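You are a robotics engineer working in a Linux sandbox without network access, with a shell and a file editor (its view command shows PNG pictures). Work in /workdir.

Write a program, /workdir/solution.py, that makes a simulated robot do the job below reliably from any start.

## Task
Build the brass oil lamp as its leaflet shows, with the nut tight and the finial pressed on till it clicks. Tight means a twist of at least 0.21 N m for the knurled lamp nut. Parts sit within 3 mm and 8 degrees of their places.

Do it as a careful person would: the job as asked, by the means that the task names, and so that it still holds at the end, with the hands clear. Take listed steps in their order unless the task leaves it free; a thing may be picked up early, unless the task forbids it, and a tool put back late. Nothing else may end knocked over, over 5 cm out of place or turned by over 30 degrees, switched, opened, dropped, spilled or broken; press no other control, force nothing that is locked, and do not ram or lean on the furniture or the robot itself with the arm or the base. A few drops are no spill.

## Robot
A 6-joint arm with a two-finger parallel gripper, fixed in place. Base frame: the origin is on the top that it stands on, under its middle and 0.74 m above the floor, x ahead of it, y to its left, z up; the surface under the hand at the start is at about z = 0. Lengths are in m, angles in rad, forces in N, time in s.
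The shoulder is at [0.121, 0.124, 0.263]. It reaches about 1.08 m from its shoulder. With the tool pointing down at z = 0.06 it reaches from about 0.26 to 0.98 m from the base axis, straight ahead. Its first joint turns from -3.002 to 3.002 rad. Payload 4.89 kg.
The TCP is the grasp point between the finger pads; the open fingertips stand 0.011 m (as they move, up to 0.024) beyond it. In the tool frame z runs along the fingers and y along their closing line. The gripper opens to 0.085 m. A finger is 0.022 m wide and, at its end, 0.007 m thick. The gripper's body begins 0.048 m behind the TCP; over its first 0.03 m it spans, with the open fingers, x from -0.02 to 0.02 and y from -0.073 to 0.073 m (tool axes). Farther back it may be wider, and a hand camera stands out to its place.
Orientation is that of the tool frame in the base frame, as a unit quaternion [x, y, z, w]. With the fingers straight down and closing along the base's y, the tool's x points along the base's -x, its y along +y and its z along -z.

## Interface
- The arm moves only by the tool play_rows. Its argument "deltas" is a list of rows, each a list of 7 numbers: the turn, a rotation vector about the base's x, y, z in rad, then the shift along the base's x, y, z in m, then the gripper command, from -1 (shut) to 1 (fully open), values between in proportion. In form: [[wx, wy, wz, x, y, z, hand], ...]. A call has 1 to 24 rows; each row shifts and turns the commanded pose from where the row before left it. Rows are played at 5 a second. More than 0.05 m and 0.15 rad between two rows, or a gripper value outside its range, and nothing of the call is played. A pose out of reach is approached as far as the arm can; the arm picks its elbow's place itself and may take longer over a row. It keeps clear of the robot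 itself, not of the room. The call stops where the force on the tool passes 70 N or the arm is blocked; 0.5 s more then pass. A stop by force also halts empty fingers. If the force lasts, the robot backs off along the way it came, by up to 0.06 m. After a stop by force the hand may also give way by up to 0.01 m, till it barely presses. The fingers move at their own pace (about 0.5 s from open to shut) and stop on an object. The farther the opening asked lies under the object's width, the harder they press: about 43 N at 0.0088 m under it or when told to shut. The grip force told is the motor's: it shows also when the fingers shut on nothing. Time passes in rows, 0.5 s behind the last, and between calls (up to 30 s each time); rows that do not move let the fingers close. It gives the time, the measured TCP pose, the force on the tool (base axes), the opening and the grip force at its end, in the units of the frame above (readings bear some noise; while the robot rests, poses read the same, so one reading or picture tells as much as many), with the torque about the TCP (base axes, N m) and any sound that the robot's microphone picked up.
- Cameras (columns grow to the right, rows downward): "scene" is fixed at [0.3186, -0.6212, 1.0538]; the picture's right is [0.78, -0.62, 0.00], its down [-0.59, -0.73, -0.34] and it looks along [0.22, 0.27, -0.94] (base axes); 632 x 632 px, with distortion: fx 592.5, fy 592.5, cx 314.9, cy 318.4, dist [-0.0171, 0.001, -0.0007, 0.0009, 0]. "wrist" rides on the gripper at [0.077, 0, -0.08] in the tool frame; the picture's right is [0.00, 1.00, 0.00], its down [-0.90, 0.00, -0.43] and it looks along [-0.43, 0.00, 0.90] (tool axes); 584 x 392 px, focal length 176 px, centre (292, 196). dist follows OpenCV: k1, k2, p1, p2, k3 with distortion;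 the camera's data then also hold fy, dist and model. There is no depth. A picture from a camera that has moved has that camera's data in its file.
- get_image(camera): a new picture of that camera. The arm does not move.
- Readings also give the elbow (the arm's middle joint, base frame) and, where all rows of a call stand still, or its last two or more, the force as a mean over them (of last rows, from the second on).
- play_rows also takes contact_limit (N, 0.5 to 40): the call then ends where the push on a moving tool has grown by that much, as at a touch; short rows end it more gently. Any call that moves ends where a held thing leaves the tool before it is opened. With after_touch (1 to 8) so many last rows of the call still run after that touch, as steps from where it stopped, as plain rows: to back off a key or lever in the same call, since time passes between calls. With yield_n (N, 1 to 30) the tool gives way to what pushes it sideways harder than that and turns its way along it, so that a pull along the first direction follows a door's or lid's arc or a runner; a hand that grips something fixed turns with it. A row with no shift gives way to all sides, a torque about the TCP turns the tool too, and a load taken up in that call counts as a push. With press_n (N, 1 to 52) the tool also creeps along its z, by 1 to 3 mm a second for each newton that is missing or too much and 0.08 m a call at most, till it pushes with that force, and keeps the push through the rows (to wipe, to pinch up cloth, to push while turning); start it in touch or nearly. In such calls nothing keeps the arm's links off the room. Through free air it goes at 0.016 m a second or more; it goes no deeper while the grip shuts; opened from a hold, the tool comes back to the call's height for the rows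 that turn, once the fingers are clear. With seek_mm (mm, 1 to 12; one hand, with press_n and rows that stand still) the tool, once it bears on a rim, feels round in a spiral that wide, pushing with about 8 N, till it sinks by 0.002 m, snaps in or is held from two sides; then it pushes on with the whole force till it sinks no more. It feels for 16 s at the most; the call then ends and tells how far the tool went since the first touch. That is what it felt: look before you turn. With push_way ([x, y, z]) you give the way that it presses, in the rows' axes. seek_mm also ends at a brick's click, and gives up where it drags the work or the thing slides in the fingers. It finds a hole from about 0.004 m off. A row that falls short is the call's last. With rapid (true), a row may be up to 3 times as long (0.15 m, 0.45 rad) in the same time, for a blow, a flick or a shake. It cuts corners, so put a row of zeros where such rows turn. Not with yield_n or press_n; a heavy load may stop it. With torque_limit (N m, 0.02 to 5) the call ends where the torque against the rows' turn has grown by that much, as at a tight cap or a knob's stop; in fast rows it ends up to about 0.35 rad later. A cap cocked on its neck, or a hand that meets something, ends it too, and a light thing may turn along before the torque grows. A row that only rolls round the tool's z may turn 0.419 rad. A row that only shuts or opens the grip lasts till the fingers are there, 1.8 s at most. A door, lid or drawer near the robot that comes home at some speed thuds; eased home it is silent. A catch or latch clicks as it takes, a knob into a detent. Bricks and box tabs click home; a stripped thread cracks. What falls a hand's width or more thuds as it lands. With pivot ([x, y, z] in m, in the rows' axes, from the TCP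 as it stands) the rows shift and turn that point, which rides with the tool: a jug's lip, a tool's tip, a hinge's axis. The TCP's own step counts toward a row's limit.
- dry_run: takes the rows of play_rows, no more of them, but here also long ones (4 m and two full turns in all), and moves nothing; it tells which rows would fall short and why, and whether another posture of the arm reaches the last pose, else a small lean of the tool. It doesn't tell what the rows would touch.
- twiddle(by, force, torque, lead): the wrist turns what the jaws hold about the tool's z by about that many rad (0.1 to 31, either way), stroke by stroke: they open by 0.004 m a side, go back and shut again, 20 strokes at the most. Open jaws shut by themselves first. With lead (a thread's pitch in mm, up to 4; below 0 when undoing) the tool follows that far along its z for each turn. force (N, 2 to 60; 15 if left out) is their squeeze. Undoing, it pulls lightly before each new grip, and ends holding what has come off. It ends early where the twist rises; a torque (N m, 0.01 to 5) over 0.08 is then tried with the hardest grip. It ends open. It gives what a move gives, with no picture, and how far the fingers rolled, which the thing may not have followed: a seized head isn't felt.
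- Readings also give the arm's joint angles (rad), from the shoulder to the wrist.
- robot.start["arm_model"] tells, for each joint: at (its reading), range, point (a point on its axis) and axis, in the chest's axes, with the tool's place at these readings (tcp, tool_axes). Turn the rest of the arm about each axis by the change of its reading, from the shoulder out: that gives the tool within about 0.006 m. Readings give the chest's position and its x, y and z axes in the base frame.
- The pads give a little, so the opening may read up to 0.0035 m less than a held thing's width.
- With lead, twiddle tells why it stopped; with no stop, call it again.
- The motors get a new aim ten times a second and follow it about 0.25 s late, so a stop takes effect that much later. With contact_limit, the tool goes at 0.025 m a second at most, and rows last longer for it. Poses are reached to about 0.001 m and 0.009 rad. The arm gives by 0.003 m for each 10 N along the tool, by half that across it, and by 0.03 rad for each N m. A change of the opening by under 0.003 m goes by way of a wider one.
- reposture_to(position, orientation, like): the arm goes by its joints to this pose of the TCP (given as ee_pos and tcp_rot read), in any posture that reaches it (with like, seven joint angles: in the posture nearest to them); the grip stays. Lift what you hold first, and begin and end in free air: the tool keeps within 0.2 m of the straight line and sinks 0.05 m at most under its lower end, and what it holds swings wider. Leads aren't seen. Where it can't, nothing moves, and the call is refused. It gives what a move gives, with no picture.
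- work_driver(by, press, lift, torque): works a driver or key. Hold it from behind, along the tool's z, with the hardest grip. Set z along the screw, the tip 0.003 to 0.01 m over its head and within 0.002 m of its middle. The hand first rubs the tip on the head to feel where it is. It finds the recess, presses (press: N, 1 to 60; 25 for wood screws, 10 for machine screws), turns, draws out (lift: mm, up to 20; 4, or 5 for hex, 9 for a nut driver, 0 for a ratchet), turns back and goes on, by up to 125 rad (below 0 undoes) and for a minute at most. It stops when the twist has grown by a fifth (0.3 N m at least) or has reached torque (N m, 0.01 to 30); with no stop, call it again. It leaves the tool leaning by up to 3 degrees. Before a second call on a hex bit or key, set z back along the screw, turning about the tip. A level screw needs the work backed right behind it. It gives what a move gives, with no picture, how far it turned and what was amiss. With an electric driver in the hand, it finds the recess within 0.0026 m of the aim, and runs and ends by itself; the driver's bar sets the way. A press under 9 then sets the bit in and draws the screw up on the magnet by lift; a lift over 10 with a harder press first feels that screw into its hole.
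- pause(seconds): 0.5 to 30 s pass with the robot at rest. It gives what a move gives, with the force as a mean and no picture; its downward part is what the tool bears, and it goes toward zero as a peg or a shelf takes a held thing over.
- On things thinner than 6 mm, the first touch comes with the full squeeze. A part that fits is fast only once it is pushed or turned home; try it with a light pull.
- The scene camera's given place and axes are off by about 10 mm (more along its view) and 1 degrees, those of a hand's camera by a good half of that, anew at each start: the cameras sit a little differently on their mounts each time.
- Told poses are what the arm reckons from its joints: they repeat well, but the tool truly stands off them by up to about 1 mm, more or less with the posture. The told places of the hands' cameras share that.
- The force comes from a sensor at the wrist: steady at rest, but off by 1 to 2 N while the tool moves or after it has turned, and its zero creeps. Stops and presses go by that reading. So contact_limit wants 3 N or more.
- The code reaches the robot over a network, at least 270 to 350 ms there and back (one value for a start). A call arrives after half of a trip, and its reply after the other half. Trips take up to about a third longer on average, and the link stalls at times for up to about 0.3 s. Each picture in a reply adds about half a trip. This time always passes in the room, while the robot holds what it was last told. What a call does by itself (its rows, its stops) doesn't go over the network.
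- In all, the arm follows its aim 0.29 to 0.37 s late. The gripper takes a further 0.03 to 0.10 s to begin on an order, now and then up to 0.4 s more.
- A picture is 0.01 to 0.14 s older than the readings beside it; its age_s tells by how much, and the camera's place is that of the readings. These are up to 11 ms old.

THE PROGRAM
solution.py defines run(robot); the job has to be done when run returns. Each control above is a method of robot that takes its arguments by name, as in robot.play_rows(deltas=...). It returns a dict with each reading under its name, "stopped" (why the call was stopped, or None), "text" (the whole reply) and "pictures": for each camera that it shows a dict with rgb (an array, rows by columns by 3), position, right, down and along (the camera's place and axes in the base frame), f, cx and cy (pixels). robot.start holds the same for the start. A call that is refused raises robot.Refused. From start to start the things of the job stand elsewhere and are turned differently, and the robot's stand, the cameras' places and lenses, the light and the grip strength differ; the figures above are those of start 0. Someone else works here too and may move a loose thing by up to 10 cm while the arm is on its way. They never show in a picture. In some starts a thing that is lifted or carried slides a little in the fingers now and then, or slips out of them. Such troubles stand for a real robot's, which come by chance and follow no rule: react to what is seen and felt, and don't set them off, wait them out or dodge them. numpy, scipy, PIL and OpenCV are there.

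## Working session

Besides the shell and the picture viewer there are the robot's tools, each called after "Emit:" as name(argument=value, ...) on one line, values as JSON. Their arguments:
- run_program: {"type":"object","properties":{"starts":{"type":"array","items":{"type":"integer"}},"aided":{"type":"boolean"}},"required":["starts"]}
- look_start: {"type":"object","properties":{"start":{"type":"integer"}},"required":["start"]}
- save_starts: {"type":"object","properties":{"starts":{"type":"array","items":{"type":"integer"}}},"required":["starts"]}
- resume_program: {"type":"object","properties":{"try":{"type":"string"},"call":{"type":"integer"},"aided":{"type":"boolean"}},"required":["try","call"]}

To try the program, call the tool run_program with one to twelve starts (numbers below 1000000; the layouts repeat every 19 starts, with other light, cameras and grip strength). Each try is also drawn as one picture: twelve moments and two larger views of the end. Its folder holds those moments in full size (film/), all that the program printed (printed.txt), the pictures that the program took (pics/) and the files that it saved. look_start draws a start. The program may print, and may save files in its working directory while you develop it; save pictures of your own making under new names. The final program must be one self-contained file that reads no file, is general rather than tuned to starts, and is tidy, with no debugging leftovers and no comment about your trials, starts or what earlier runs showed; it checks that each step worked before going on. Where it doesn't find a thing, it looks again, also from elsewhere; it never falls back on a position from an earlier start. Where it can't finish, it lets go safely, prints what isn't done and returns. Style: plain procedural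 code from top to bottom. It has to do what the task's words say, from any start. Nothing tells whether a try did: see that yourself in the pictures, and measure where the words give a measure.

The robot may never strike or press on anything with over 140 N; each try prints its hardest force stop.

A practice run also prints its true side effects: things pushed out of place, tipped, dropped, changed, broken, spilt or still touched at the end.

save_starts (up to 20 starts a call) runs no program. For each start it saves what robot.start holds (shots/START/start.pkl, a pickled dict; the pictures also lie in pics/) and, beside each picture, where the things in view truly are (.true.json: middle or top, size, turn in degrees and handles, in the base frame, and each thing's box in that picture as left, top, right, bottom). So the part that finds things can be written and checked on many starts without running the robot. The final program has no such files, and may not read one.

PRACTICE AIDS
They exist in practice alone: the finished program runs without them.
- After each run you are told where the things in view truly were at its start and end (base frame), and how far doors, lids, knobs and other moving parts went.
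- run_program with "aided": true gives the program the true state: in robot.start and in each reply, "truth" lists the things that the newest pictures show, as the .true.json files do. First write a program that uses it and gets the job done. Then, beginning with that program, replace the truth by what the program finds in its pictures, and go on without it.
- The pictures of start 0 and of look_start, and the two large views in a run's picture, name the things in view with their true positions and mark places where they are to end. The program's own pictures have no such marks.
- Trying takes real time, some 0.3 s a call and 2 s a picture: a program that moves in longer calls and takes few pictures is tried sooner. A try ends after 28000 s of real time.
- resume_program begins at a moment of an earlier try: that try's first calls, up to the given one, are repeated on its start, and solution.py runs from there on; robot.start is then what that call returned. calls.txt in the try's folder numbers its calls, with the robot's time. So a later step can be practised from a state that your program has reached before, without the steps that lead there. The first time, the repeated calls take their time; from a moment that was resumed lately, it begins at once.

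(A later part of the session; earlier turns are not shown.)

```bash
cd /workdir && sed -n 1,370p src/c_job.py
```

```text
# ---------------------------------------------------------------- looking round

CAMERA = np.array([0.077, 0.0, -0.08])
SURVEY = [(-0.25, -0.12, 0.0), (-0.25, 0.12, 1.6), (0.05, 0.0, -1.6), (0.05, -0.2, 1.6), (0.35, -0.17, 0.0),
          (0.3, 0.03, 1.6), (0.42, 0.2, -0.8)]


def facing_robot(point):
    return heading(SHOULDER - point)


def viewing_stances(point, distance, yaws, lean, slant):
    """Stances from which the camera sees the point from this distance, `slant` off the plumb line."""
    leans = np.full(len(yaws), lean)
    camera = point + distance * (np.sin(slant) * bearing(yaws) + np.cos(slant) * UP)
    return np.c_[camera - attitude(yaws, leans) @ CAMERA, yaws, leans]


def look_at(s, point, distance, turn, slant=0.25):
    """Take a view of a point, as near as the room allows to this distance and this turn from the robot's side."""
    yaws, choices = YAWS[::2], []
    for farther in (0, 0.04, 0.1, 0.2):
        for lean in (0, 0.35, 0.7):
            stances = viewing_stances(point, distance + farther, yaws, lean, slant + 0.6 * lean)
            costs = abs(wrap(yaws - facing_robot(point) - turn)) + 2 * lean + 10 * farther
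            costs += 100 * (clearance(s, stances, FULL_OPENING) < 0.02)
            choices.append((costs.min(), stances[costs.argmin()]))
    cost, stance = min(choices, key=lambda choice: choice[0])
    if cost < 100:
        with suppress(NoWay):
            travel(s, stance, FULL_OPENING)
    return take_view(s)


def body(part, spare):
    shape = KINDS[part.kind]
    return part.place + np.vstack([(radius + spare) * COMPASS + (height + spare * (2 * height / shape.height - 1)) * UP
                                   for radius, height in shape.outline])


def screened(s, views):
    """The views with the leaflet, the robot's stand and the lamp blanked out."""
    lamp = [body(part, 0.004) for part in s.parts if not part.loose and s.rod is not None]
    return [hide(view, s.screens + lamp) for view in views]


def find_table(s):
    """Rise clear of the table, feel the way to where the scene camera looks, and look round from there for the mat."""
    scene = s.reply["pictures"]["scene"]
    middle = np.array(scene["position"]) - np.array(scene["along"]) * scene["position"][2] / scene["along"][2]
    swing = heading(middle - SHOULDER)
    for _ in range(4):
        start = to_polar(present_stance(s))
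        way = path_through([start, lifted(start, 0.4), np.r_[0.47, swing, 0.4, start[3:]]])
        with suppress(NoWay):
            if play(s, rows_through(s, way), contact_limit=12):
                break
        with suppress(NoWay):
            shift(s, 0.1 * bearing(heading(middle - tool_pose(s)[0])), contact_limit=12)
    else:
        raise Trouble("the way to the table is blocked")
    views = []
    for turns in ((0,), (0.5, -0.5), (1, -1)):
        for turn in turns:
            travel(s, from_polar(np.array([[0.47, swing + turn, 0.4, swing + turn + np.pi, 0]]))[0], FULL_OPENING)
            views.append(take_view(s))
        if find_mat(s, views):
            furnish(s, views)
            return
    raise Trouble("the mat with the lamp's parts was not found")


def calibrate(s, views, names):
    """Learn where the camera truly sits from the holes of these parts, as seen from many sides."""
    parts = [part for part in identify(s, views, find_blobs(s, views), names) if part.sightings]
    if len(parts) < 3:
        raise Trouble("too few parts were found")
    adjust(s, parts, calibrate=True)
    s.calibrated = True
    for view in views:
        correct(view, s.mount)


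def survey(s):
    """Look over the whole table for the parts that are still needed, and for the lamp if its place isn't known.
    What is not plainly the same as before gets a closer look."""
    if s.rod is None:
        shift(s, max(0.27 - tool_pose(s)[0][2], 0) * UP)
        s.posts = [Post(*s.mat_middle[:2], 0.42, ROD_TOP + 0.01)]
    scatter = s.random.uniform(-1, 1, (len(SURVEY), 3)) * [0.03, 0.025, 0.4]
    views = [look_at(s, s.mat_middle + (x, y) @ s.mat_axes[:2], 0.36, turn) for x, y, turn in SURVEY + scatter]
    if not s.calibrated:
        calibrate(s, screened(s, views), [name for name in s.needed if name in PINS or KINDS[name].tint != "brass"])
        find_mat(s, [hide(view, []) for view in views])
        furnish(s, views)
    others = sort_out(s, views, None if s.untouched else s.parts)
    if s.untouched:
        others = sort_out(s, views + close_calibration(s, views), None)
        s.untouched = False
    for tint, place, radius in sorted(others, key=lambda blob: in_other_kit(s, blob[1]) - blob[2])[:6]:
        if in_other_kit(s, place) < 1 and any(KINDS[name].tint == tint for name in missing(s)):
            inspect(s, tint, place, radius)


def missing(s):
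    return list(Counter(s.needed) - Counter(part.kind for part in s.parts if part.loose))


def sort_out(s, views, known):
    """Keep the parts that stand in these views where they were known to, or else those that are unmistakable.
    Returns the other blobs."""
    blobs = find_blobs(s, screened(s, views))
    parts = identify(s, views, blobs, s.needed + ["foot"] * (s.rod is None))
    if s.rod is None:
        feet = [part.blob for part in parts if not part.loose] or [
            blob for blob in blobs if blob[2] > 0.035 and not in_other_kit(s, blob[1])
            and not any(blob is part.blob for part in parts)]
        if not feet:
            raise Trouble("the lamp's foot was not found")
        move_lamp(s, feet[0][1])
    parts = [part for part in parts if part.loose and (part.score > UNMISTAKABLE if known is None else any(
        old.kind == part.kind and upright(old) and np.linalg.norm(old.place - part.place) < 0.005 for old in known))]
    s.parts = [part for part in s.parts if not part.loose] + parts
    others = [blob for blob in blobs if np.linalg.norm(blob[1] - s.rod) > KINDS["foot"].radius
              and not any(blob is part.blob for part in parts)]
    s.posts = [Post(*place[:2], radius + 0.004, 0.05) for _, place, radius in others]
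    return others


def inspect(s, tint, place, radius):
    """Look at a thing from close by and from all round, and note it down if it is one of the lamp's parts."""
    if any(np.linalg.norm(part.place - place) < post(part).radius for part in s.parts if part.loose):
        return
    views = screened(s, [look_at(s, place + 0.012 * UP, 0.13 + radius, turn, slant)
                         for turn, slant in ((0, 0.1), (-2.3, 0.8), (-0.8, 0.8), (0.8, 0.8), (2.3, 0.8))])
    near = [blob[1] for blob in find_blobs(s, views) if blob[0] == tint and np.linalg.norm(blob[1] - place) < 0.012]
    fits = [match_pose(s, views, name, near[0] if near else place) for name in set(s.needed)
            if KINDS[name].tint == tint and (name in PINS) == (radius > 0.032)]
    part = max(fits, key=lambda part: part.score, default=None)
    if part and part.score > POSE_SEEN:
        s.parts.append(part)
        s.posts = [thing for thing in s.posts if np.linalg.norm(part.place[:2] - thing[:2]) > post(part).radius]


def close_calibration(s, views):
    """Refine the camera's mount by going round the part with a hole that lies most open. Returns the new views."""
    holed = [part for part in s.parts if part.loose and KINDS[part.kind].hole]
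    if not holed:
        raise Trouble("too few parts were found")
    turns = np.array([-2.2, -1.1, 0, 1.1, 2.2])
    part = max(holed, key=lambda part: np.minimum(clearance(s, viewing_stances(
        part.place, 0.16, facing_robot(part.place) + turns, 0, 0.4), FULL_OPENING), 0.025).sum())
    close = [look_at(s, part.place, 0.16, turn, slant) for turn, slant in zip(turns, (0.4, 0.1, 0.6, 0.1, 0.4))]
    calibrate(s, screened(s, views + close), [part.kind for part in holed])
    return close


def move_lamp(s, place):
    """Note where the lamp stands."""
    s.rod = place * [1, 1, 0]
    if all(part.loose for part in s.parts):
        s.parts.insert(0, SimpleNamespace(kind="foot", place=s.rod, axis=UP, loose=False))
    change = s.rod - s.parts[0].place
    for part in s.parts:
        if not part.loose:
            part.place = part.place + change


def measure_rod(s, swivel=0):
    """Measure the rod's end from three sides, searching the table if it isn't there. Returns the views."""
    for attempt in range(3):
        turns = np.array([-2, -0.3, 1.6]) + swivel + 0.5 * attempt
        views = [look_at(s, s.rod + ROD_TOP * UP, 0.135, turn, 0.65) for turn in turns]
        place, answers = match_rod(s, views, s.rod, 0.02)
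        if np.median(answers) > ROD_SEEN and answers.min() > 0.7 * ROD_SEEN:
            move_lamp(s, place)
            return views
        s.rod = None
        survey(s)
    raise Trouble("the lamp's rod was not found")


def measure_tier(s, tier):
    """See which pins of a tier bear a cup, and how the tier is turned: it gives way a little to each cup."""
    count = PINS[tier.kind][0]
    expected = sum(not part.loose and part.place[2] > tier.place[2] for part in s.parts)
    for swivel in (0, -0.4, 0.4):
        views = measure_rod(s, swivel)
        cups = find_cups(views, tier)
        views = [hide(view, [body(cup, 0.004) for cup in cups]) for view in views]
        angle, clearness = pin_angle(views, tier.kind, tier.place)
        pins = np.exp(1j * count * angle)
        phase = sum(np.exp(1j * count * heading(cup.place - tier.place)) for cup in cups)
        if clearness > 0.3 and (not cups or abs(np.angle(pins / phase)) < 0.05 * count):
            phase += 3 * pins
        if phase and len(cups) >= expected:
            break
    tier.angle = np.angle(phase) / count
    s.parts = [part for part in s.parts if part.loose or part.place[2] <= tier.place[2]] + cups
    s.needed = ["cup"] * (count - len(cups)) + list(dropwhile(lambda name: name == "cup", s.needed))
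    if len(cups) < expected:
        raise Trouble("a cup does not stand on its pin")
    if not phase:
        raise Trouble(f"the pins of the {tier.kind} were not found")


def bare_pins(s, tier):
    count, radius = PINS[tier.kind]
    pins = tier.place + PLATE * UP + radius * bearing(tier.angle + 2 * np.pi * np.arange(count) / count)
    return [pin for pin in pins if all(np.linalg.norm(part.place - pin) > 0.02 for part in s.parts if not part.loose)]


# ---------------------------------------------------------------- taking and putting down

WORK_AREA = ((-0.2, -0.28, 0), (0.2, 0.04, 0))


def merit(gap, lean):
    return min(gap, 0.005) + 0.1 * min(gap, 0.02) - 0.002 * lean


def plan(s, part, seats, entry, leans):
    """The best way to bring the part to one of the seats: its room, the stances for taking and setting, the seat."""
    width = KINDS[part.kind].width
    takes = best_holds(s, part, part.place, width + 0.016, [0.03, 0.08], leans)
    ways = [(min(take[0], put[0]), take[1], put[1], seat) for seat in seats
            for take, put in zip(takes, best_holds(s, part, seat, width + 0.008, [0.02, 0.05, entry + 0.035], leans))]
    return max(ways, key=lambda way: merit(way[0], way[1][4]))


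def free_radius(s, places, skip):
    """How far each place on the table is from the nearest loose thing."""
    things = [post(part) for part in s.parts if part.loose and part is not skip] + s.posts + [PEDESTAL]
    return np.min([np.linalg.norm(places[..., :2] - thing[:2], axis=-1) - thing.radius for thing in things], 0)


def open_places(s, part):
    """Up to three places in the middle of the table that are farthest from all other things."""
    places = s.mat_middle + block(*WORK_AREA, 0.02) @ s.mat_axes
    room = np.minimum(free_radius(s, places, part), np.linalg.norm(places - s.rod, axis=1) - 0.11)
    chosen = []
    while not chosen or (len(chosen) < 3 and room.max() > KINDS[part.kind].radius + 0.015):
        chosen.append(places[room.argmax()])
        room[np.linalg.norm(places - chosen[-1], axis=1) < 0.08] = -1
    return chosen


def locate(s, part, hold):
    """Measure a part from two heights with the hand turned as it will hold it. Returns the stance for holding it."""
    shape = KINDS[part.kind]
    steep = viewing_stances(part.place + shape.height * UP, 0.17, hold[3:4], hold[4], max(0.3, hold[4] - 0.12))
    free = clearance(s, steep, shape.width + 0.016)[0] > 0.01
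    travel(s, steep[0] if free else raised(hold, 0.08), shape.width + 0.016)
    views = screened(s, [take_view(s)])
    known = [post(other) for other in s.parts] + s.posts
    for _, place, size in find_blobs(s, views):
        strange = all(np.linalg.norm(place[:2] - thing[:2]) > thing.radius + 0.012 for thing in known)
        if strange and size > 0.009 and np.linalg.norm(place - part.place) < 0.08:
            s.posts.append(Post(*place[:2], size, 0.034))
            raise Trouble(f"something has been moved near the {part.kind}")
    for second in (False, True):
        views = [hide(view, []) for view in views]
        score, place, part.sightings = examine(s, views, part.kind, part.place, 0.003 if second else 0.012)
        if (score < LIKE_ENOUGH or (shape.hole and not part.sightings)
                or match_outline(s, views[-1], part.kind, place, 0.002)[1] < 0.3):
            raise Trouble(f"the {part.kind} is not where it was")
        part.place = place
        if part.sightings:
            adjust(s, [part])
        hold = holding_stances(part.kind, part.place, hold[3:4], hold[4])[0]
        if not second:
            travel(s, raised(hold, 0.045))
            views.append(take_view(s))
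    return hold


def offset_in_view(s, view, name, place):
    """How many pixels off its supposed place a part between the fingers shows; None where that can't be made out."""
    offset, answer = match_mark(view, name, place, 0.008) if has_mark(name) else (None, 0.0)
    if answer > MARK_SEEN:
        return offset
    offset, answer = match_outline(s, view, name, place, 0.008)
    return offset if answer > 0.25 else None


def squeeze(s, part, leeway=0.0055):
    width = KINDS[part.kind].width
    set_fingers(s, width + 0.003)
    set_fingers(s, 0)
    if abs(s.reply["grip_width"] - width + 0.001) > leeway or s.reply["grip_width"] < 0.01:
        raise Trouble(f"the fingers did not close on the {part.kind}")


def reach_down(s, part, hold):
    if not shift(s, hold[:3] - tool_pose(s)[0], contact_limit=6):
        raise Trouble(f"the fingers met something at the {part.kind}")


def lift(s, part, hold, view, way_out=UP):
    """Note where the part is in the hand and how it looks there, and lift it, aslant if something hangs over it."""
    position, axes = tool_pose(s)
    rings = resting_rings(part.kind, part.axis)
    face = np.vstack([rings[0].mean(0) + share * (rings[0] - rings[0].mean(0))
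                      for share in np.arange(0, 1, 0.006 / KINDS[part.kind].radius)])
    s.held, s.taken_at, s.width = part, hold, s.reply["grip_width"]
    s.grip = axes.T @ (part.place - position) * [1, 0, 1]
    s.load = s.grip + np.vstack([rings[:, ::2].reshape(-1, 3), face]) @ axes
    middle = rings.mean((0, 1))
    outline = part.place + middle + (rings.reshape(-1, 3) - middle) * (1 + 0.002 / KINDS[part.kind].radius)
    s.pattern = edges(view) * (1 - hide(view, [outline]).seen[..., None])
    ways = np.vstack([way_out, UP + COMPASS[::4]])
    rooms = np.min([clearance(s, moved(hold, rise * ways), s.width, part, s.load)
                    for rise in (0.02, 0.04, 0.06, 0.08)], 0)
    shift(s, 0.08 * ways[rooms.argmax() if rooms[0] < min(TIGHTEST, rooms.max() - 0.005) else 0])
    feel_grip(s)


def pick(s, part, hold):
    """Take an upright part. The first squeeze may roll it a little: a hand that leans far can't see by how much, so
    it lets go, measures again and takes the part anew."""
    leaning = hold[4] > np.radians(20)
    for last in (False, True):
        hold = locate(s, part, hold)
        reach_down(s, part, hold)
        before = None if leaning else offset_in_view(s, take_view(s), part.kind, part.place)
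        squeeze(s, part)
        if last or not leaning:
            view = take_view(s)
            after = offset_in_view(s, view, part.kind, part.place)
            if before is not None and after is not None and np.linalg.norm(after - before) < 5:
                part.place = displaced(view, part.place, mark_height(part.kind), after - before)
                break
            if last:
                break
        set_fingers(s, KINDS[part.kind].width + 0.016)
        shift(s, 0.06 * UP)
    lift(s, part, hold, view)


def feel_grip(s):
    if s.reply["grip_width"] < s.width - 0.006:
        raise Slipped(f"the {s.held.kind} has slipped out of the fingers")


def check_grip(s):
    """Make sure that the part still is in the hand as it was taken."""
    feel_grip(s)
    if not unmoved(s.pattern, take_view(s)):
        raise Trouble(f"the {s.held.kind} has slid in the fingers")


def stance_for(s, place, like):
    """The stance, turned like the given one, in which the held part is at this place."""
    return np.r_[place - attitude(like[3], like[4]) @ s.grip, like[3:]]


def let_go(s, place, rise):
    set_fingers(s, max(KINDS[s.held.kind].width, s.width) + 0.008)
    s.held.place = place
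    s.held = s.load = None
    shift(s, rise * UP)


def put_down(s, place, goal):
    """Set the held part on the table."""
    travel(s, raised(goal, 0.06))
    shift(s, -0.063 * UP, step=0.005, contact_limit=4)
    let_go(s, place, 0.08)
```

```bash
cd /workdir && sed -n 371,730p src/c_job.py
```

```text
def forget(s, part):
    """Strike a part off the list of those whose place is known, but keep clear of where it was."""
    s.posts.append(post(part))
    s.parts = [other for other in s.parts if other is not part]


def setting_stances(part, take, place, lean):
    """Stances, one for each yaw, that set a part taken in this stance onto the table at `place` with this lean."""
    rings = resting_rings(part.kind, part.axis)
    in_hand = (part.place + rings.reshape(-1, 3) - take[:3]) @ attitude(take[3], take[4])
    axes = attitude(YAWS, np.full(len(YAWS), lean))
    lowest = min((in_hand @ axes[0, 2]).min(), (hand_points(KINDS[part.kind].width)[0] @ axes[0, 2]).min() - 0.005)
    return np.c_[(place - axes @ in_hand.mean(0))[:, :2], np.full(len(YAWS), -lowest), YAWS, np.full(len(YAWS), lean)]


def room_at(s, stances, ways_out, opening, part):
    """The room in each stance and on the way out from there."""
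    rooms = clearance(s, stances, opening, part)
    for distance in (0.02, 0.04, 0.06):
        free = rooms > TIGHTEST
        rooms[free] = np.minimum(rooms[free], clearance(s, moved(stances, distance * ways_out)[free], opening, part))
    return rooms


def landing(s, part, take, swing):
    """The room, place and stance for setting a part down in the open, swung by this much about the closing line."""
    places = open_places(s, part)
    puts = np.vstack([setting_stances(part, take, place, take[4] - swing) for place in places])
    rooms = np.minimum(room_at(s, puts, UP, opening_for(part), part), 0.02) - 0.0005 * abs(posture(puts)[1] - s.roll)
    return rooms.max(), places[rooms.argmax() // len(YAWS)], puts[rooms.argmax()]


def back_off(s):
    """After a mishap: draw the hand up, and set down in the open what it still holds. Tells whether it held a part."""
    part = s.held if s.reply["grip_width"] > 0.012 else None
    if part is None:
        s.held = s.load = None
        set_fingers(s, min(s.reply["grip_width"] + 0.012, FULL_OPENING))
    position = tool_pose(s)[0]
    at_lamp = s.rod is not None and np.linalg.norm((position - s.rod)[:2]) < 0.1
    height = ROD_TOP + 0.07 + (KINDS[part.kind].radius / 2 if part else 0) if at_lamp else 0.12
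    with suppress(NoWay):
        shift(s, max(height - position[2], 0) * UP, contact_limit=10)
    if part:
        put_down(s, *landing(s, part, s.taken_at, 0)[1:])
    return part is not None


def opening_for(part):
    shape = KINDS[part.kind]
    return 0.01 + (shape.width if upright(part) else np.hypot(shape.width, 0.8 * shape.height))


def pinches(s, part):
    """Ways to take a part however it lies, the best first: the stance, the way out, and the swing about the fingers'
    closing line that brings the part upright, as far as that goes."""
    shape, ways = KINDS[part.kind], []
    tilt, yaws = np.arccos(part.axis[2]), heading(part.axis) + YAWS
    waist = resting_rings(part.kind, part.axis)[0].mean(0) + shape.waist * part.axis
    waist[2] = max(waist[2], 0.007)
    depth = waist[2] - shape.tips if upright(part) else min(waist[2] - 0.003, 0.012)
    askew = 0.5 * np.sin(tilt) * (abs(np.sin(YAWS)) + abs(np.sin(2 * YAWS)))
    for lean in np.arange(*SWING, 0.05):
        takes = pinching_stances(part.place + waist, shape.width, depth, yaws, lean)
        for ways_out in (np.tile(UP, (len(yaws), 1)), -attitude(yaws, takes[:, 4])[..., 2]):
            rooms = room_at(s, takes, ways_out, opening_for(part), part)
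            for k in np.flatnonzero(rooms > TIGHTEST):
                swing = min(tilt, 1.85) * np.sign(np.cos(YAWS[k])) * (askew[k] < 0.01)
                for swing in {0, swing * (SWING[0] <= lean - swing <= SWING[1])}:
                    worth = 500 * min(rooms[k], 0.005) + abs(swing) - 0.3 * abs(2 * lean - swing) - askew[k]
                    ways.append((worth + s.random.uniform(0, 0.1), takes[k], ways_out[k], swing))
    return [way[1:] for way in sorted(ways, key=lambda way: -way[0])]


def set_out(s, part):
    """Take a part that has fallen over or has little room round it, and set it down in the open, upright if that can
    be. Tells whether there was a way."""
    for take, way_out, swing in pinches(s, part)[:100]:
        room, place, put = landing(s, part, take, swing)
        if room > 0.002:
            with suppress(NoWay):
                travel(s, moved(take, 0.06 * way_out), opening_for(part))
                break
    else:
        return False
    s.chosen = part
    try:
        reach_down(s, part, take)
        squeeze(s, part, 0.016)
    except Trouble:
        set_fingers(s, opening_for(part))
        shift(s, 0.06 * way_out)
        raise
    lift(s, part, take, take_view(s), way_out)
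    put_down(s, place, put)
    return True


def without_lamp(s):
    return SimpleNamespace(**{**vars(s), "parts": [part for part in s.parts if part.loose], "rod": None})


def way_aside(s, part):
    """The short, free move of the lamp that best takes it out of the arm's way to this part; None if there is none."""
    ways, home, best = pinches(without_lamp(s), part)[:300], s.rod, (-np.inf, None)
    takes, ways_out = (np.array([way[column] for way in ways]) for column in (0, 1))
    for step in np.vstack([length * COMPASS[::2] for length in (0.02, 0.033, 0.045, 0.07, 0.1)]) if ways else []:
        gap = free_radius(s, home + np.linspace(0.3, 1, 8)[:, None] * step, None).min() - KINDS["foot"].radius
        on_mat = s.mat_axes @ (home + step - s.mat_middle)
        if gap > 0.005 and np.allclose(on_mat, np.clip(on_mat, *WORK_AREA), atol=0.001):
            move_lamp(s, home + step)
            room = room_at(s, takes, ways_out, opening_for(part), part).max()
            worth = min(room, 0.006) + 0.05 * min(gap, 0.03) - 0.06 * np.linalg.norm(step)
            if room > TIGHTEST and worth > best[0]:
                best = (worth, step)
    move_lamp(s, home)
    return best[1]


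def drag_lamp(s, step):
    """Slide the lamp over the mat. The fingers take the rod low down and close along the way, lest it tip."""
    measure_rod(s)
    yaws = heading(step) + np.radians([90, 270, 70, 250, 110, 290])
    point, rise, opening = s.rod + (stack_height(s) + 0.012) * UP, ROD_TOP + 0.02 - stack_height(s), 0.03
    holds = np.vstack([pinching_stances(point, 2 * ROD_RADIUS, 0.008, yaws, lean) for lean in LEANS])
    rooms = np.min([clearance(s, raised(holds, height), opening) for height in np.linspace(0, rise, 5)]
                   + [clearance(without_lamp(s), moved(holds, step + height * UP), opening) for height in (0, rise)], 0)
    hold = holds[np.minimum(rooms, 0.005).argmax()]
    if rooms.max() < 0:
        raise Trouble("there is no room to take the lamp by its rod")
    travel(s, raised(hold, rise), opening)
    if shift(s, hold[:3] - tool_pose(s)[0], contact_limit=6):
        set_fingers(s, 2 * ROD_RADIUS + 0.003)
        set_fingers(s, 0)
        shift(s, step, step=0.004, contact_limit=25)
        set_fingers(s, opening)
        move_lamp(s, s.rod + tool_pose(s)[0] - hold[:3])
    shift(s, rise * UP, contact_limit=10)


def make_way(s, part):
    """Move the lamp out of the arm's way to this part, unless it is too tall by now. Tells whether that could help."""
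    step = way_aside(s, part) if s.drags < 3 and stack_height(s) < 0.11 else None
    if step is not None:
        s.drags += 1
        drag_lamp(s, step)
    return step is not None


def choose_way(s, name, seats, entry, leans):
    """Plan for the upright part of this kind that stands farthest away. Where it can't be taken as it is, set it out,
    or else move what is in the way: the lamp or a neighbour."""
    loose = [part for part in s.parts if part.loose]
    for part in sorted(loose, key=lambda part: -10 * upright(part) - np.linalg.norm(part.place - SHOULDER)):
        if part.kind != name:
            continue
        if upright(part):
            room, take, put, seat = plan(s, part, seats, entry, leans)
            if room > 0.001:
                s.chosen = part
                return take, put, seat
        elif name in PINS:
            raise Trouble(f"the {name} lies upside down")
        neighbours = [other for other in loose
                      if 0 < np.linalg.norm(other.place - part.place) < post(other).radius + 0.06]
        if set_out(s, part) or make_way(s, part) or any(set_out(s, other) for other in neighbours):
            raise Trouble(f"the {name} could not be taken as it stood")
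    raise Trouble(f"no {name} was found within reach")


# ---------------------------------------------------------------- setting parts on the lamp

THREAD_START, THREAD_PITCH = 0.183, 1.25
TIGHT_TWIST, FULL_TWIST = 0.22, 0.3
FINIAL_SEAT = 0.191


def resting_force(s):
    play(s, [np.zeros(6)] * 3)
    return np.array(s.reply.get("mean force", s.reply["wrist_force"]))


def push_down(s, height, limit, aside=(0, 0)):
    """Go down to this height of the TCP, slowly at the end, unless something resists; tell whether it did."""
    way = np.r_[aside, height - tool_pose(s)[0][2]]
    slow = min(abs(way[2]), 0.016) / max(abs(way[2]), 1e-6)
    fast_rows, slow_rows = int((1 - slow) * abs(way[2]) / 0.01 + 0.99), int(slow * abs(way[2]) / 0.002) + 1
    rows = [np.r_[0, 0, 0, (1 - slow) * way / max(fast_rows, 1)]] * fast_rows
    rows += [np.r_[0, 0, 0, slow * way / slow_rows]] * slow_rows
    resisted = not play(s, rows, contact_limit=limit)
    s.heard += str(s.reply.get("heard") or "")
    feel_grip(s)
    return resisted


def thread(s, goal, entry, depth=0.0055):
    """Get the held part by `depth` onto a rod or pin whose top is `entry` above its goal. Where it bears on that top,
    the side force tells which way to correct. Returns the force with the part hanging free."""
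    aim, on = goal.copy(), goal[2] + entry - depth
    push_down(s, goal[2] + entry + 0.014, 6)
    for attempt in range(8):
        settle(s, raised(aim, entry + 0.004))
        free = resting_force(s)
        check_grip(s)
        for limit in (4, 6, 6):
            push_down(s, on - 0.004, limit)
            if tool_pose(s)[0][2] < on or "snap" in s.heard:
                return free
        bearing_force = resting_force(s)
        shift(s, 0.007 * UP)
        side = (bearing_force - resting_force(s))[:2]
        if np.linalg.norm(side) > 1 and attempt < 4:
            aim[:2] += 0.0012 * unit(side)
        else:
            aim[:2] = goal[:2] + 0.002 * bearing(2.4 * attempt)[:2]
    raise Trouble(f"the {s.held.kind} does not go on")


def lower(s, goal, free, onto_seat=True):
    """Slide a threaded part down to its goal, giving way to side forces, and feel that it sits there."""
    for limit in (4, 5, 6, 8, 10):
        side = (resting_force(s) - free)[:2]
        resisted = push_down(s, goal[2] - 0.004 * onto_seat, limit, np.clip(0.00015 * side, -0.001, 0.001))
        if onto_seat and not resisted:
            raise Trouble(f"the {s.held.kind} finds no seat")
        if tool_pose(s)[0][2] < goal[2] + 0.0025:
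            return
    raise Trouble(f"the {s.held.kind} does not go down to its seat")


def bring(s, name, seats, entry, leans=LEANS):
    """Take such a part and hold it above the one of the seats that suits best. Returns that seat and its stance."""
    take, put, seat = choose_way(s, name, seats, entry, leans)
    pick(s, s.chosen, take)
    goal = stance_for(s, seat, put)
    travel(s, raised(goal, entry + 0.03))
    s.heard = ""
    return seat, goal


def leave(s, seat, entry):
    """Let go of the part on the lamp and draw the hand up."""
    part = s.held
    part.loose, s.chosen = False, None
    s.parts = [other for other in s.parts if other is not part] + [part]
    s.needed.remove(part.kind)
    let_go(s, seat, max(entry + 0.02, 0.05))


def stack(s):
    """Slide the next part down the rod onto the parts below it. One that slips out on the rod goes home by itself."""
    seat = s.rod + stack_height(s) * UP
    # Between the small tier's cups there is no room for the fingers: the bead slides the last bit by itself.
    short = 0.014 * (top_part(s).kind == "small tier")
    entry = ROD_TOP - seat[2] - short
    goal = bring(s, s.needed[0], [seat + short * UP], entry)[1]
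    free = thread(s, goal, entry)
    with suppress(Slipped):
        lower(s, goal, free, onto_seat=not short)
    leave(s, seat, entry)


def set_cup(s):
    """Set a cup on a bare pin. A cup that bears on the pin's top tilts the tier, so only the full depth counts."""
    entry = PIN_TOP - PLATE
    seat, goal = bring(s, "cup", bare_pins(s, top_part(s)), entry)
    thread(s, goal, entry, entry - 0.001)
    leave(s, seat, entry)


def screw_nut(s):
    """Set the nut on the thread and run it down until the twist says that it is tight."""
    entry = ROD_TOP - THREAD_START
    seat, goal = bring(s, "nut", [s.rod + THREAD_START * UP], entry, LEANS[:1])
    lower(s, goal, thread(s, goal, entry))
    twist = 0
    for _ in range(6):
        s.reply = s.robot.twiddle(by=12.6, force=15, lead=THREAD_PITCH, torque=FULL_TWIST)
        s.command, why = s.reply["grip_width"], s.reply["stopped"] or ""
        slipping = re.search(r"about ([\d.]+) N m", why)
        twist = FULL_TWIST if "torque asked for" in why else max(twist, float(slipping[1]) if slipping else 0)
        if twist > 0.9 * FULL_TWIST:
            break
    sunk = goal[2] - tool_pose(s)[0][2]
    leave(s, seat - sunk * UP, entry)
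    if twist < TIGHT_TWIST or sunk < 0.004:
        raise DeadEnd("the nut is on, but it did not run down and tighten")


def press_finial(s):
    """Press the finial onto the end of the rod until it clicks."""
    entry = ROD_TOP - FINIAL_SEAT
    seat, goal = bring(s, "finial", [s.rod + FINIAL_SEAT * UP], entry)
    thread(s, goal, entry)
    for limit in (8, 14, 22):
        push_down(s, goal[2] - 0.008, limit)
        if "snap" in s.heard:
            leave(s, seat, entry)
            return
    raise Trouble("the finial did not click")


# ---------------------------------------------------------------- the job

ORDER = (["collar", "large baluster", "large tier"] + ["cup"] * 6 + ["red bead", "small baluster", "small tier"]
         + ["cup"] * 4 + ["green bead", "blue disc", "nut", "finial"])
STEPS = {"cup": set_cup, "nut": screw_nut, "finial": press_finial}


def recover(s, mishap):
    """Clear the hand, and look again at whatever the mishap may have changed."""
    put_back = back_off(s) and upright(s.chosen)
    if not put_back:
        if s.chosen is not None:
            forget(s, s.chosen)
            s.chosen = None
        survey(s)
    if top_part(s).kind in PINS:
        measure_tier(s, top_part(s))
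    elif not (put_back and "slid" in mishap):
        measure_rod(s)


def add_part(s):
    """Do the leaflet's next step; after a mishap, look again and start the step anew."""
    count, mishap, s.roll = len(s.needed), None, 0
    for _ in range(15):
        try:
            if mishap or s.rod is None:
                recover(s, mishap)
            while len(s.needed) >= count:
                s.chosen = None
                STEPS.get(s.needed[0], stack)(s)
                if top_part(s).kind in PINS:
                    measure_tier(s, top_part(s))
            return
        except (Trouble, s.robot.Refused) as trouble:
            mishap, s.roll = str(trouble), s.random.uniform(-2, 2)
            print(f"Looking again: {mishap}.")
    raise DeadEnd(mishap)


def run(robot):
    s = SimpleNamespace(robot=robot, reply=robot.start, command=FULL_OPENING, random=np.random.default_rng(0), roll=0,
                        mount=np.zeros(6), calibrated=False, untouched=True, needed=list(ORDER), parts=[], posts=[],
                        solids=[], screens=[], rod=None, drags=0, chosen=None, held=None, load=None)
    try:
        find_table(s)
        while s.needed:
            add_part(s)
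        travel(s, raised(present_stance(s), 0.06))
        print("The lamp is built.")
    except (Trouble, DeadEnd, robot.Refused) as trouble:
        print(f"Stopped: {trouble}. Not set on the lamp: {', '.join(s.needed) or 'nothing'}.")
        try:
            back_off(s)
        except (Trouble, robot.Refused) as further:
            print(f"The hand could not be cleared: {further}.")
```

```bash
cd /workdir && cat off.py; cat mc2.py; cat src/dev.py; cat ed.py; cat mk.sh; cat runs/035_start72/printed.txt | head -60
```

```text
import pickle,time,os,sys
exec(open('/workdir/src/a_arm.py').read()+open('/workdir/src/b_eye.py').read()+open('/workdir/src/c_job.py').read())
np.set_printoptions(precision=1,suppress=True,linewidth=170)
def state(run,n):
    s=SimpleNamespace(**pickle.load(open(f'/workdir/runs/{run}/state{n}.pkl','rb'))); s.roll=0; s.posts=[Post(*p) for p in s.posts]; return s
import re
src=open('/workdir/lay.py').read().split("if __name__")[0]
exec(src)
import copy
def fix(s):
    s.solids=[solid(np.eye(3), np.zeros(3), np.subtract(STAND[0], 0.012), np.add(STAND[1], 0.012))]+s.solids[1:]; s.drags=0; return s
_att=attitude
CANT=[0.0]
def attitude(yaw,lean):
    R=_att(yaw,lean)
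    if CANT[0]==0: return R
    return Rotation.from_rotvec(CANT[0]*bearing(yaw).reshape(-1,3)).as_matrix().reshape(R.shape)@R
L=layouts(); rng=np.random.default_rng(0)
def best(s,place,cant,leans=np.arange(-1.1,.81,.1)):
    CANT[0]=cant; out=-1
    st=np.vstack([holding_stances('cup',place,YAWS,l) for l in leans])
    w=place+.02*UP
    st[:,:3]=w+Rotation.from_rotvec(cant*bearing(st[:,3])).apply(st[:,:3]-w)
    st=st[posture(st)[2]>0]
    if not len(st): return -1
    g=clearance(s,st,.045); o=np.argsort(-g)[:30]; st=st[o]
    return max(room_at(s,st,w,.045,None).max() for w in (UP,-attitude(st[:,3],st[:,4])[...,2]))
if __name__=='__main__':
  s=without_lamp(fix(state('025_start32',172))); s.parts=[]
  print('case 70',[round(best(s,np.array([1.0315,-.205,0]),c)*1000,1) for c in np.radians([0,10,-10,20,-20,30,-30])])
  res=[]; tot=0
  for k,s0 in sorted(L.items()):
    s=fix(copy.copy(s0)); s.posts=[]; s.parts=[]; s.rod=None
    P=np.array([p.place for p in s0.parts if p.loose]); tot+=len(P)*6
    P=np.repeat(P,6,0); a=rng.uniform(0,6.28,len(P)); M=P+bearing(a)*rng.uniform(.05,.1,len(P))[:,None]
    for p in M:
        gap=min(np.max(N@(p+.005*UP)-O) for N,O in s.solids); r=np.linalg.norm((p-SHOULDER)[:2])
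        if gap<.02 or (r<.85 and gap>.08): continue
        row=[best(s,p,0)]
        if row[0]<TIGHTEST:
            for c in np.radians([10,20,30]): row.append(max(row[-1],best(s,p,c),best(s,p,-c)))
            print(k,s.mat_axes[:2]@(p-s.mat_middle)*1000,'r %.3f gap %.0f'%(r,gap*1000),np.array(row)*1000,flush=True); res.append([r]+row)
  res=np.array(res); print(tot,len(res),(res[:,0]>1.07).sum(),(res[res[:,0]<1.07,1:]<TIGHTEST).sum(0))


import json, pickle, os, time, functools, sys, traceback
class Proxy:
    def __init__(s, robot, first=0):
        s._r=robot; s.start=robot.start; s.Refused=robot.Refused; s.n=first; s.f=open('log.jsonl','w'); s.tag=''; s.truth=None
    def __getattr__(s, name):
        def call(**kw):
            r=getattr(s._r,name)(**kw); s.n+=1
            if r.get('truth'): s.truth=r['truth']
            d={k:v for k,v in r.items() if k not in('pictures','text','chest position','chest axes','elbow')}
            if name not in('play_rows','get_image'): d['text']=r['text']
            fr=sys._getframe(1); tag=[]
            while fr and len(tag)<4:
                if fr.f_code.co_name not in('play','shift','take_view','wrapper','<listcomp>','run','_run','add_part'): tag.append(fr.f_code.co_name)
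                if fr.f_code.co_name in('add_part','run'): break
                fr=fr.f_back
            if r.get('heard'): note('HEARD',r['heard'],tag)
            s.f.write(json.dumps(dict(n=s.n,call=name,tag=s.tag+':'+'<'.join(tag),kw={k:(np.sum(v,0).round(4).tolist()+[len(v)] if k=='deltas' else v) for k,v in kw.items()},r=d),default=str)+'\n'); s.f.flush()
            return r
        return call
PX=None
def note(*a):
    with open('notes.txt','a') as f: print(PX.n,*[np.round(x,2).tolist() if isinstance(x,(np.ndarray,float,np.floating)) else x for x in a],file=f)
def save(s):
    st={k:v for k,v in vars(s).items() if k not in('robot','reply')}
    for p in st['parts']+[q for q in [st.get('chosen')] if q]: p.sightings=[]
    st['posts']=[tuple(p) for p in st['posts']]
    pickle.dump(st,open(f'state{s.robot.n}.pkl','wb'))
def after(name,fn):
    g=globals(); f=g[name]
    @functools.wraps(f)
    def wrapper(*a,**k):
        r=f(*a,**k)
        try: fn(r,*a,**k)
        except Exception as e: note('devfail',name,repr(e))
        return r
    g[name]=wrapper
after('calibrate',lambda r,s,*a:note('mount',s.mount*1000))
after('survey',lambda r,s:note('survey',[(p.kind[:7],round(float(p.score),2)) for p in s.parts if p.loose and p.score<.7],'found',sum(p.loose for p in s.parts),'of',len(s.needed),'missing',missing(s)))
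after('match_pose',lambda p,*a:p.score>.55 and note('  pose',p.kind,p.place[:2]*1000,np.degrees([p.tilt,p.turn]),p.score))
after('inspect',lambda r,s,t,p,rad:note('inspected',t,p[:2]*1000,rad*1000))
after('way_aside',lambda r,s,p:note('way aside',r if r is None else r*1000))
after('set_out',lambda r,s,p:r and note('set out',p.kind,p.place[:2]*1000,np.degrees(s.taken_at[3:]),np.degrees(present_stance(s)[3:])))
after('match_rod',lambda r,s,v,p,reach:note('  rod',(r[0]-p)[:2]*1000,r[1]))
after('measure_rod',lambda r,s,*a:note('rod at',s.rod[:2]*1000))
after('pin_angle',lambda r,*a:note('pins',np.degrees(r[0]),r[1]))
after('measure_tier',lambda r,s,t:note('tier angle',np.degrees(t.angle),'truth',[(x['yaw']+180/PINS[t.kind][0])%(360/PINS[t.kind][0]) for x in PX.truth or [] if t.kind.split()[0]+' lamp' in x['name']],'needed',len(s.needed)))
after('plan',lambda r,s,part,*a:note('plan',part.kind,part.place[:2]*1000,'room',r[0]*1000,'lean',np.degrees(r[1][4]),'yaws',np.degrees([r[1][3],r[2][3]])))
after('locate',lambda r,s,part,h:note('  located',part.place[:2]*1000,'by',(r-h)[:2]*1000,len(part.sightings)))
after('offset_in_view',lambda r,*a:note('  offset',r))
after('unmoved',lambda r,*a:r or note('  MOVED in hand'))
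after('lift',lambda r,s,*a:note('  picked w',s.width*1000,'grip',s.grip*1000))
after('push_down',lambda r,s,h,l,*a:note('  push',l,r,'left',(tool_pose(s)[0][2]-h)*1000,'F',s.reply['wrist_force']))
_add=add_part
def add_part(s):
    name=s.robot.tag=s.needed[0]; save(s); note('==',name,'t',s.reply['time'],'cpu',round(time.process_time())); _add(s)
_print=print
def print(*a,**k):
    if 'file' not in k: note('PRINT',*a)
    _print(*a,**k)
_run=run
def run(robot):
    global PX
    def when(c): return [d['r']['time'] for d in map(json.loads,open(f"/workdir/runs/{c['try']}/log.jsonl")) if d['n']<=c['call'] and 'time' in d['r']][-1]
    cfg=min(json.load(open('/workdir/resume.json')),key=lambda c:abs(when(c)-robot.start['time'])) if robot.start['time']>1 else None
    PX=Proxy(robot,cfg['call'] if cfg else 0)
    if not cfg: return _run(PX)
    s=SimpleNamespace(**pickle.load(open(f"/workdir/runs/{cfg['try']}/state{cfg.get('state',cfg['call'])}.pkl",'rb'))); s.robot=PX; s.reply=robot.start
    s.posts=[Post(*p) for p in s.posts]; s.command=s.reply['grip_width']; s.drags=getattr(s,'drags',0)
    s.solids[0]=solid(np.eye(3), np.zeros(3), np.subtract(STAND[0], 0.012), np.add(STAND[1], 0.012))
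    play(s,[np.zeros(6)])
    try:
        if top_part(s).kind in PINS and not hasattr(top_part(s),'angle'): measure_tier(s,top_part(s))
        if cfg.get('mishap'): recover(s,cfg['mishap'])
        for _ in range(cfg.get('steps',99)):
            if s.needed: add_part(s)
    except (Trouble,DeadEnd) as t: print('Stopped',t)
A,B,C,D='/workdir/src/a_arm.py','/workdir/src/b_eye.py','/workdir/src/c_job.py','/workdir/src/dev.py'
def sub(f,a,b):
    t=open(f).read(); assert t.count(a)==1,(f,a[:70],t.count(a)); open(f,'w').write(t.replace(a,b))
def between(f,a,b,new):
    t=open(f).read(); assert t.count(a)==1,(f,a,t.count(a)); i=t.index(a); j=t.index(b,i+1) if b else len(t); open(f,'w').write(t[:i]+new+t[j:])
#!/bin/bash
cd /workdir
if [ "$1" = final ]; then cat src/a_arm.py src/b_eye.py src/c_job.py > solution.py; else cat src/a_arm.py src/b_eye.py src/c_job.py src/dev.py > solution.py; fi
python -m pyflakes solution.py 2>/dev/null | grep -v "imported but\|redefinition\|multiple imports"; python -c "import ast;ast.parse(open('solution.py').read())"; wc -l solution.py
Looking again: the cup has slipped out of the fingers.
Looking again: the small tier has slipped out of the fingers.
Looking again: the cup could not be taken as it stood.
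Looking again: the cup could not be taken as it stood.
Looking again: the cup has slipped out of the fingers.
Looking again: the cup could not be taken as it stood.
Looking again: the cup has slipped out of the fingers.
Looking again: the cup could not be taken as it stood.
Looking again: the cup could not be taken as it stood.
Looking again: the cup could not be taken as it stood.
Looking again: the cup could not be taken as it stood.
Looking again: the cup could not be taken as it stood.
Looking again: the cup could not be taken as it stood.
Looking again: the cup could not be taken as it stood.
Looking again: the cup could not be taken as it stood.
Looking again: the cup could not be taken as it stood.
The lamp is built.
```

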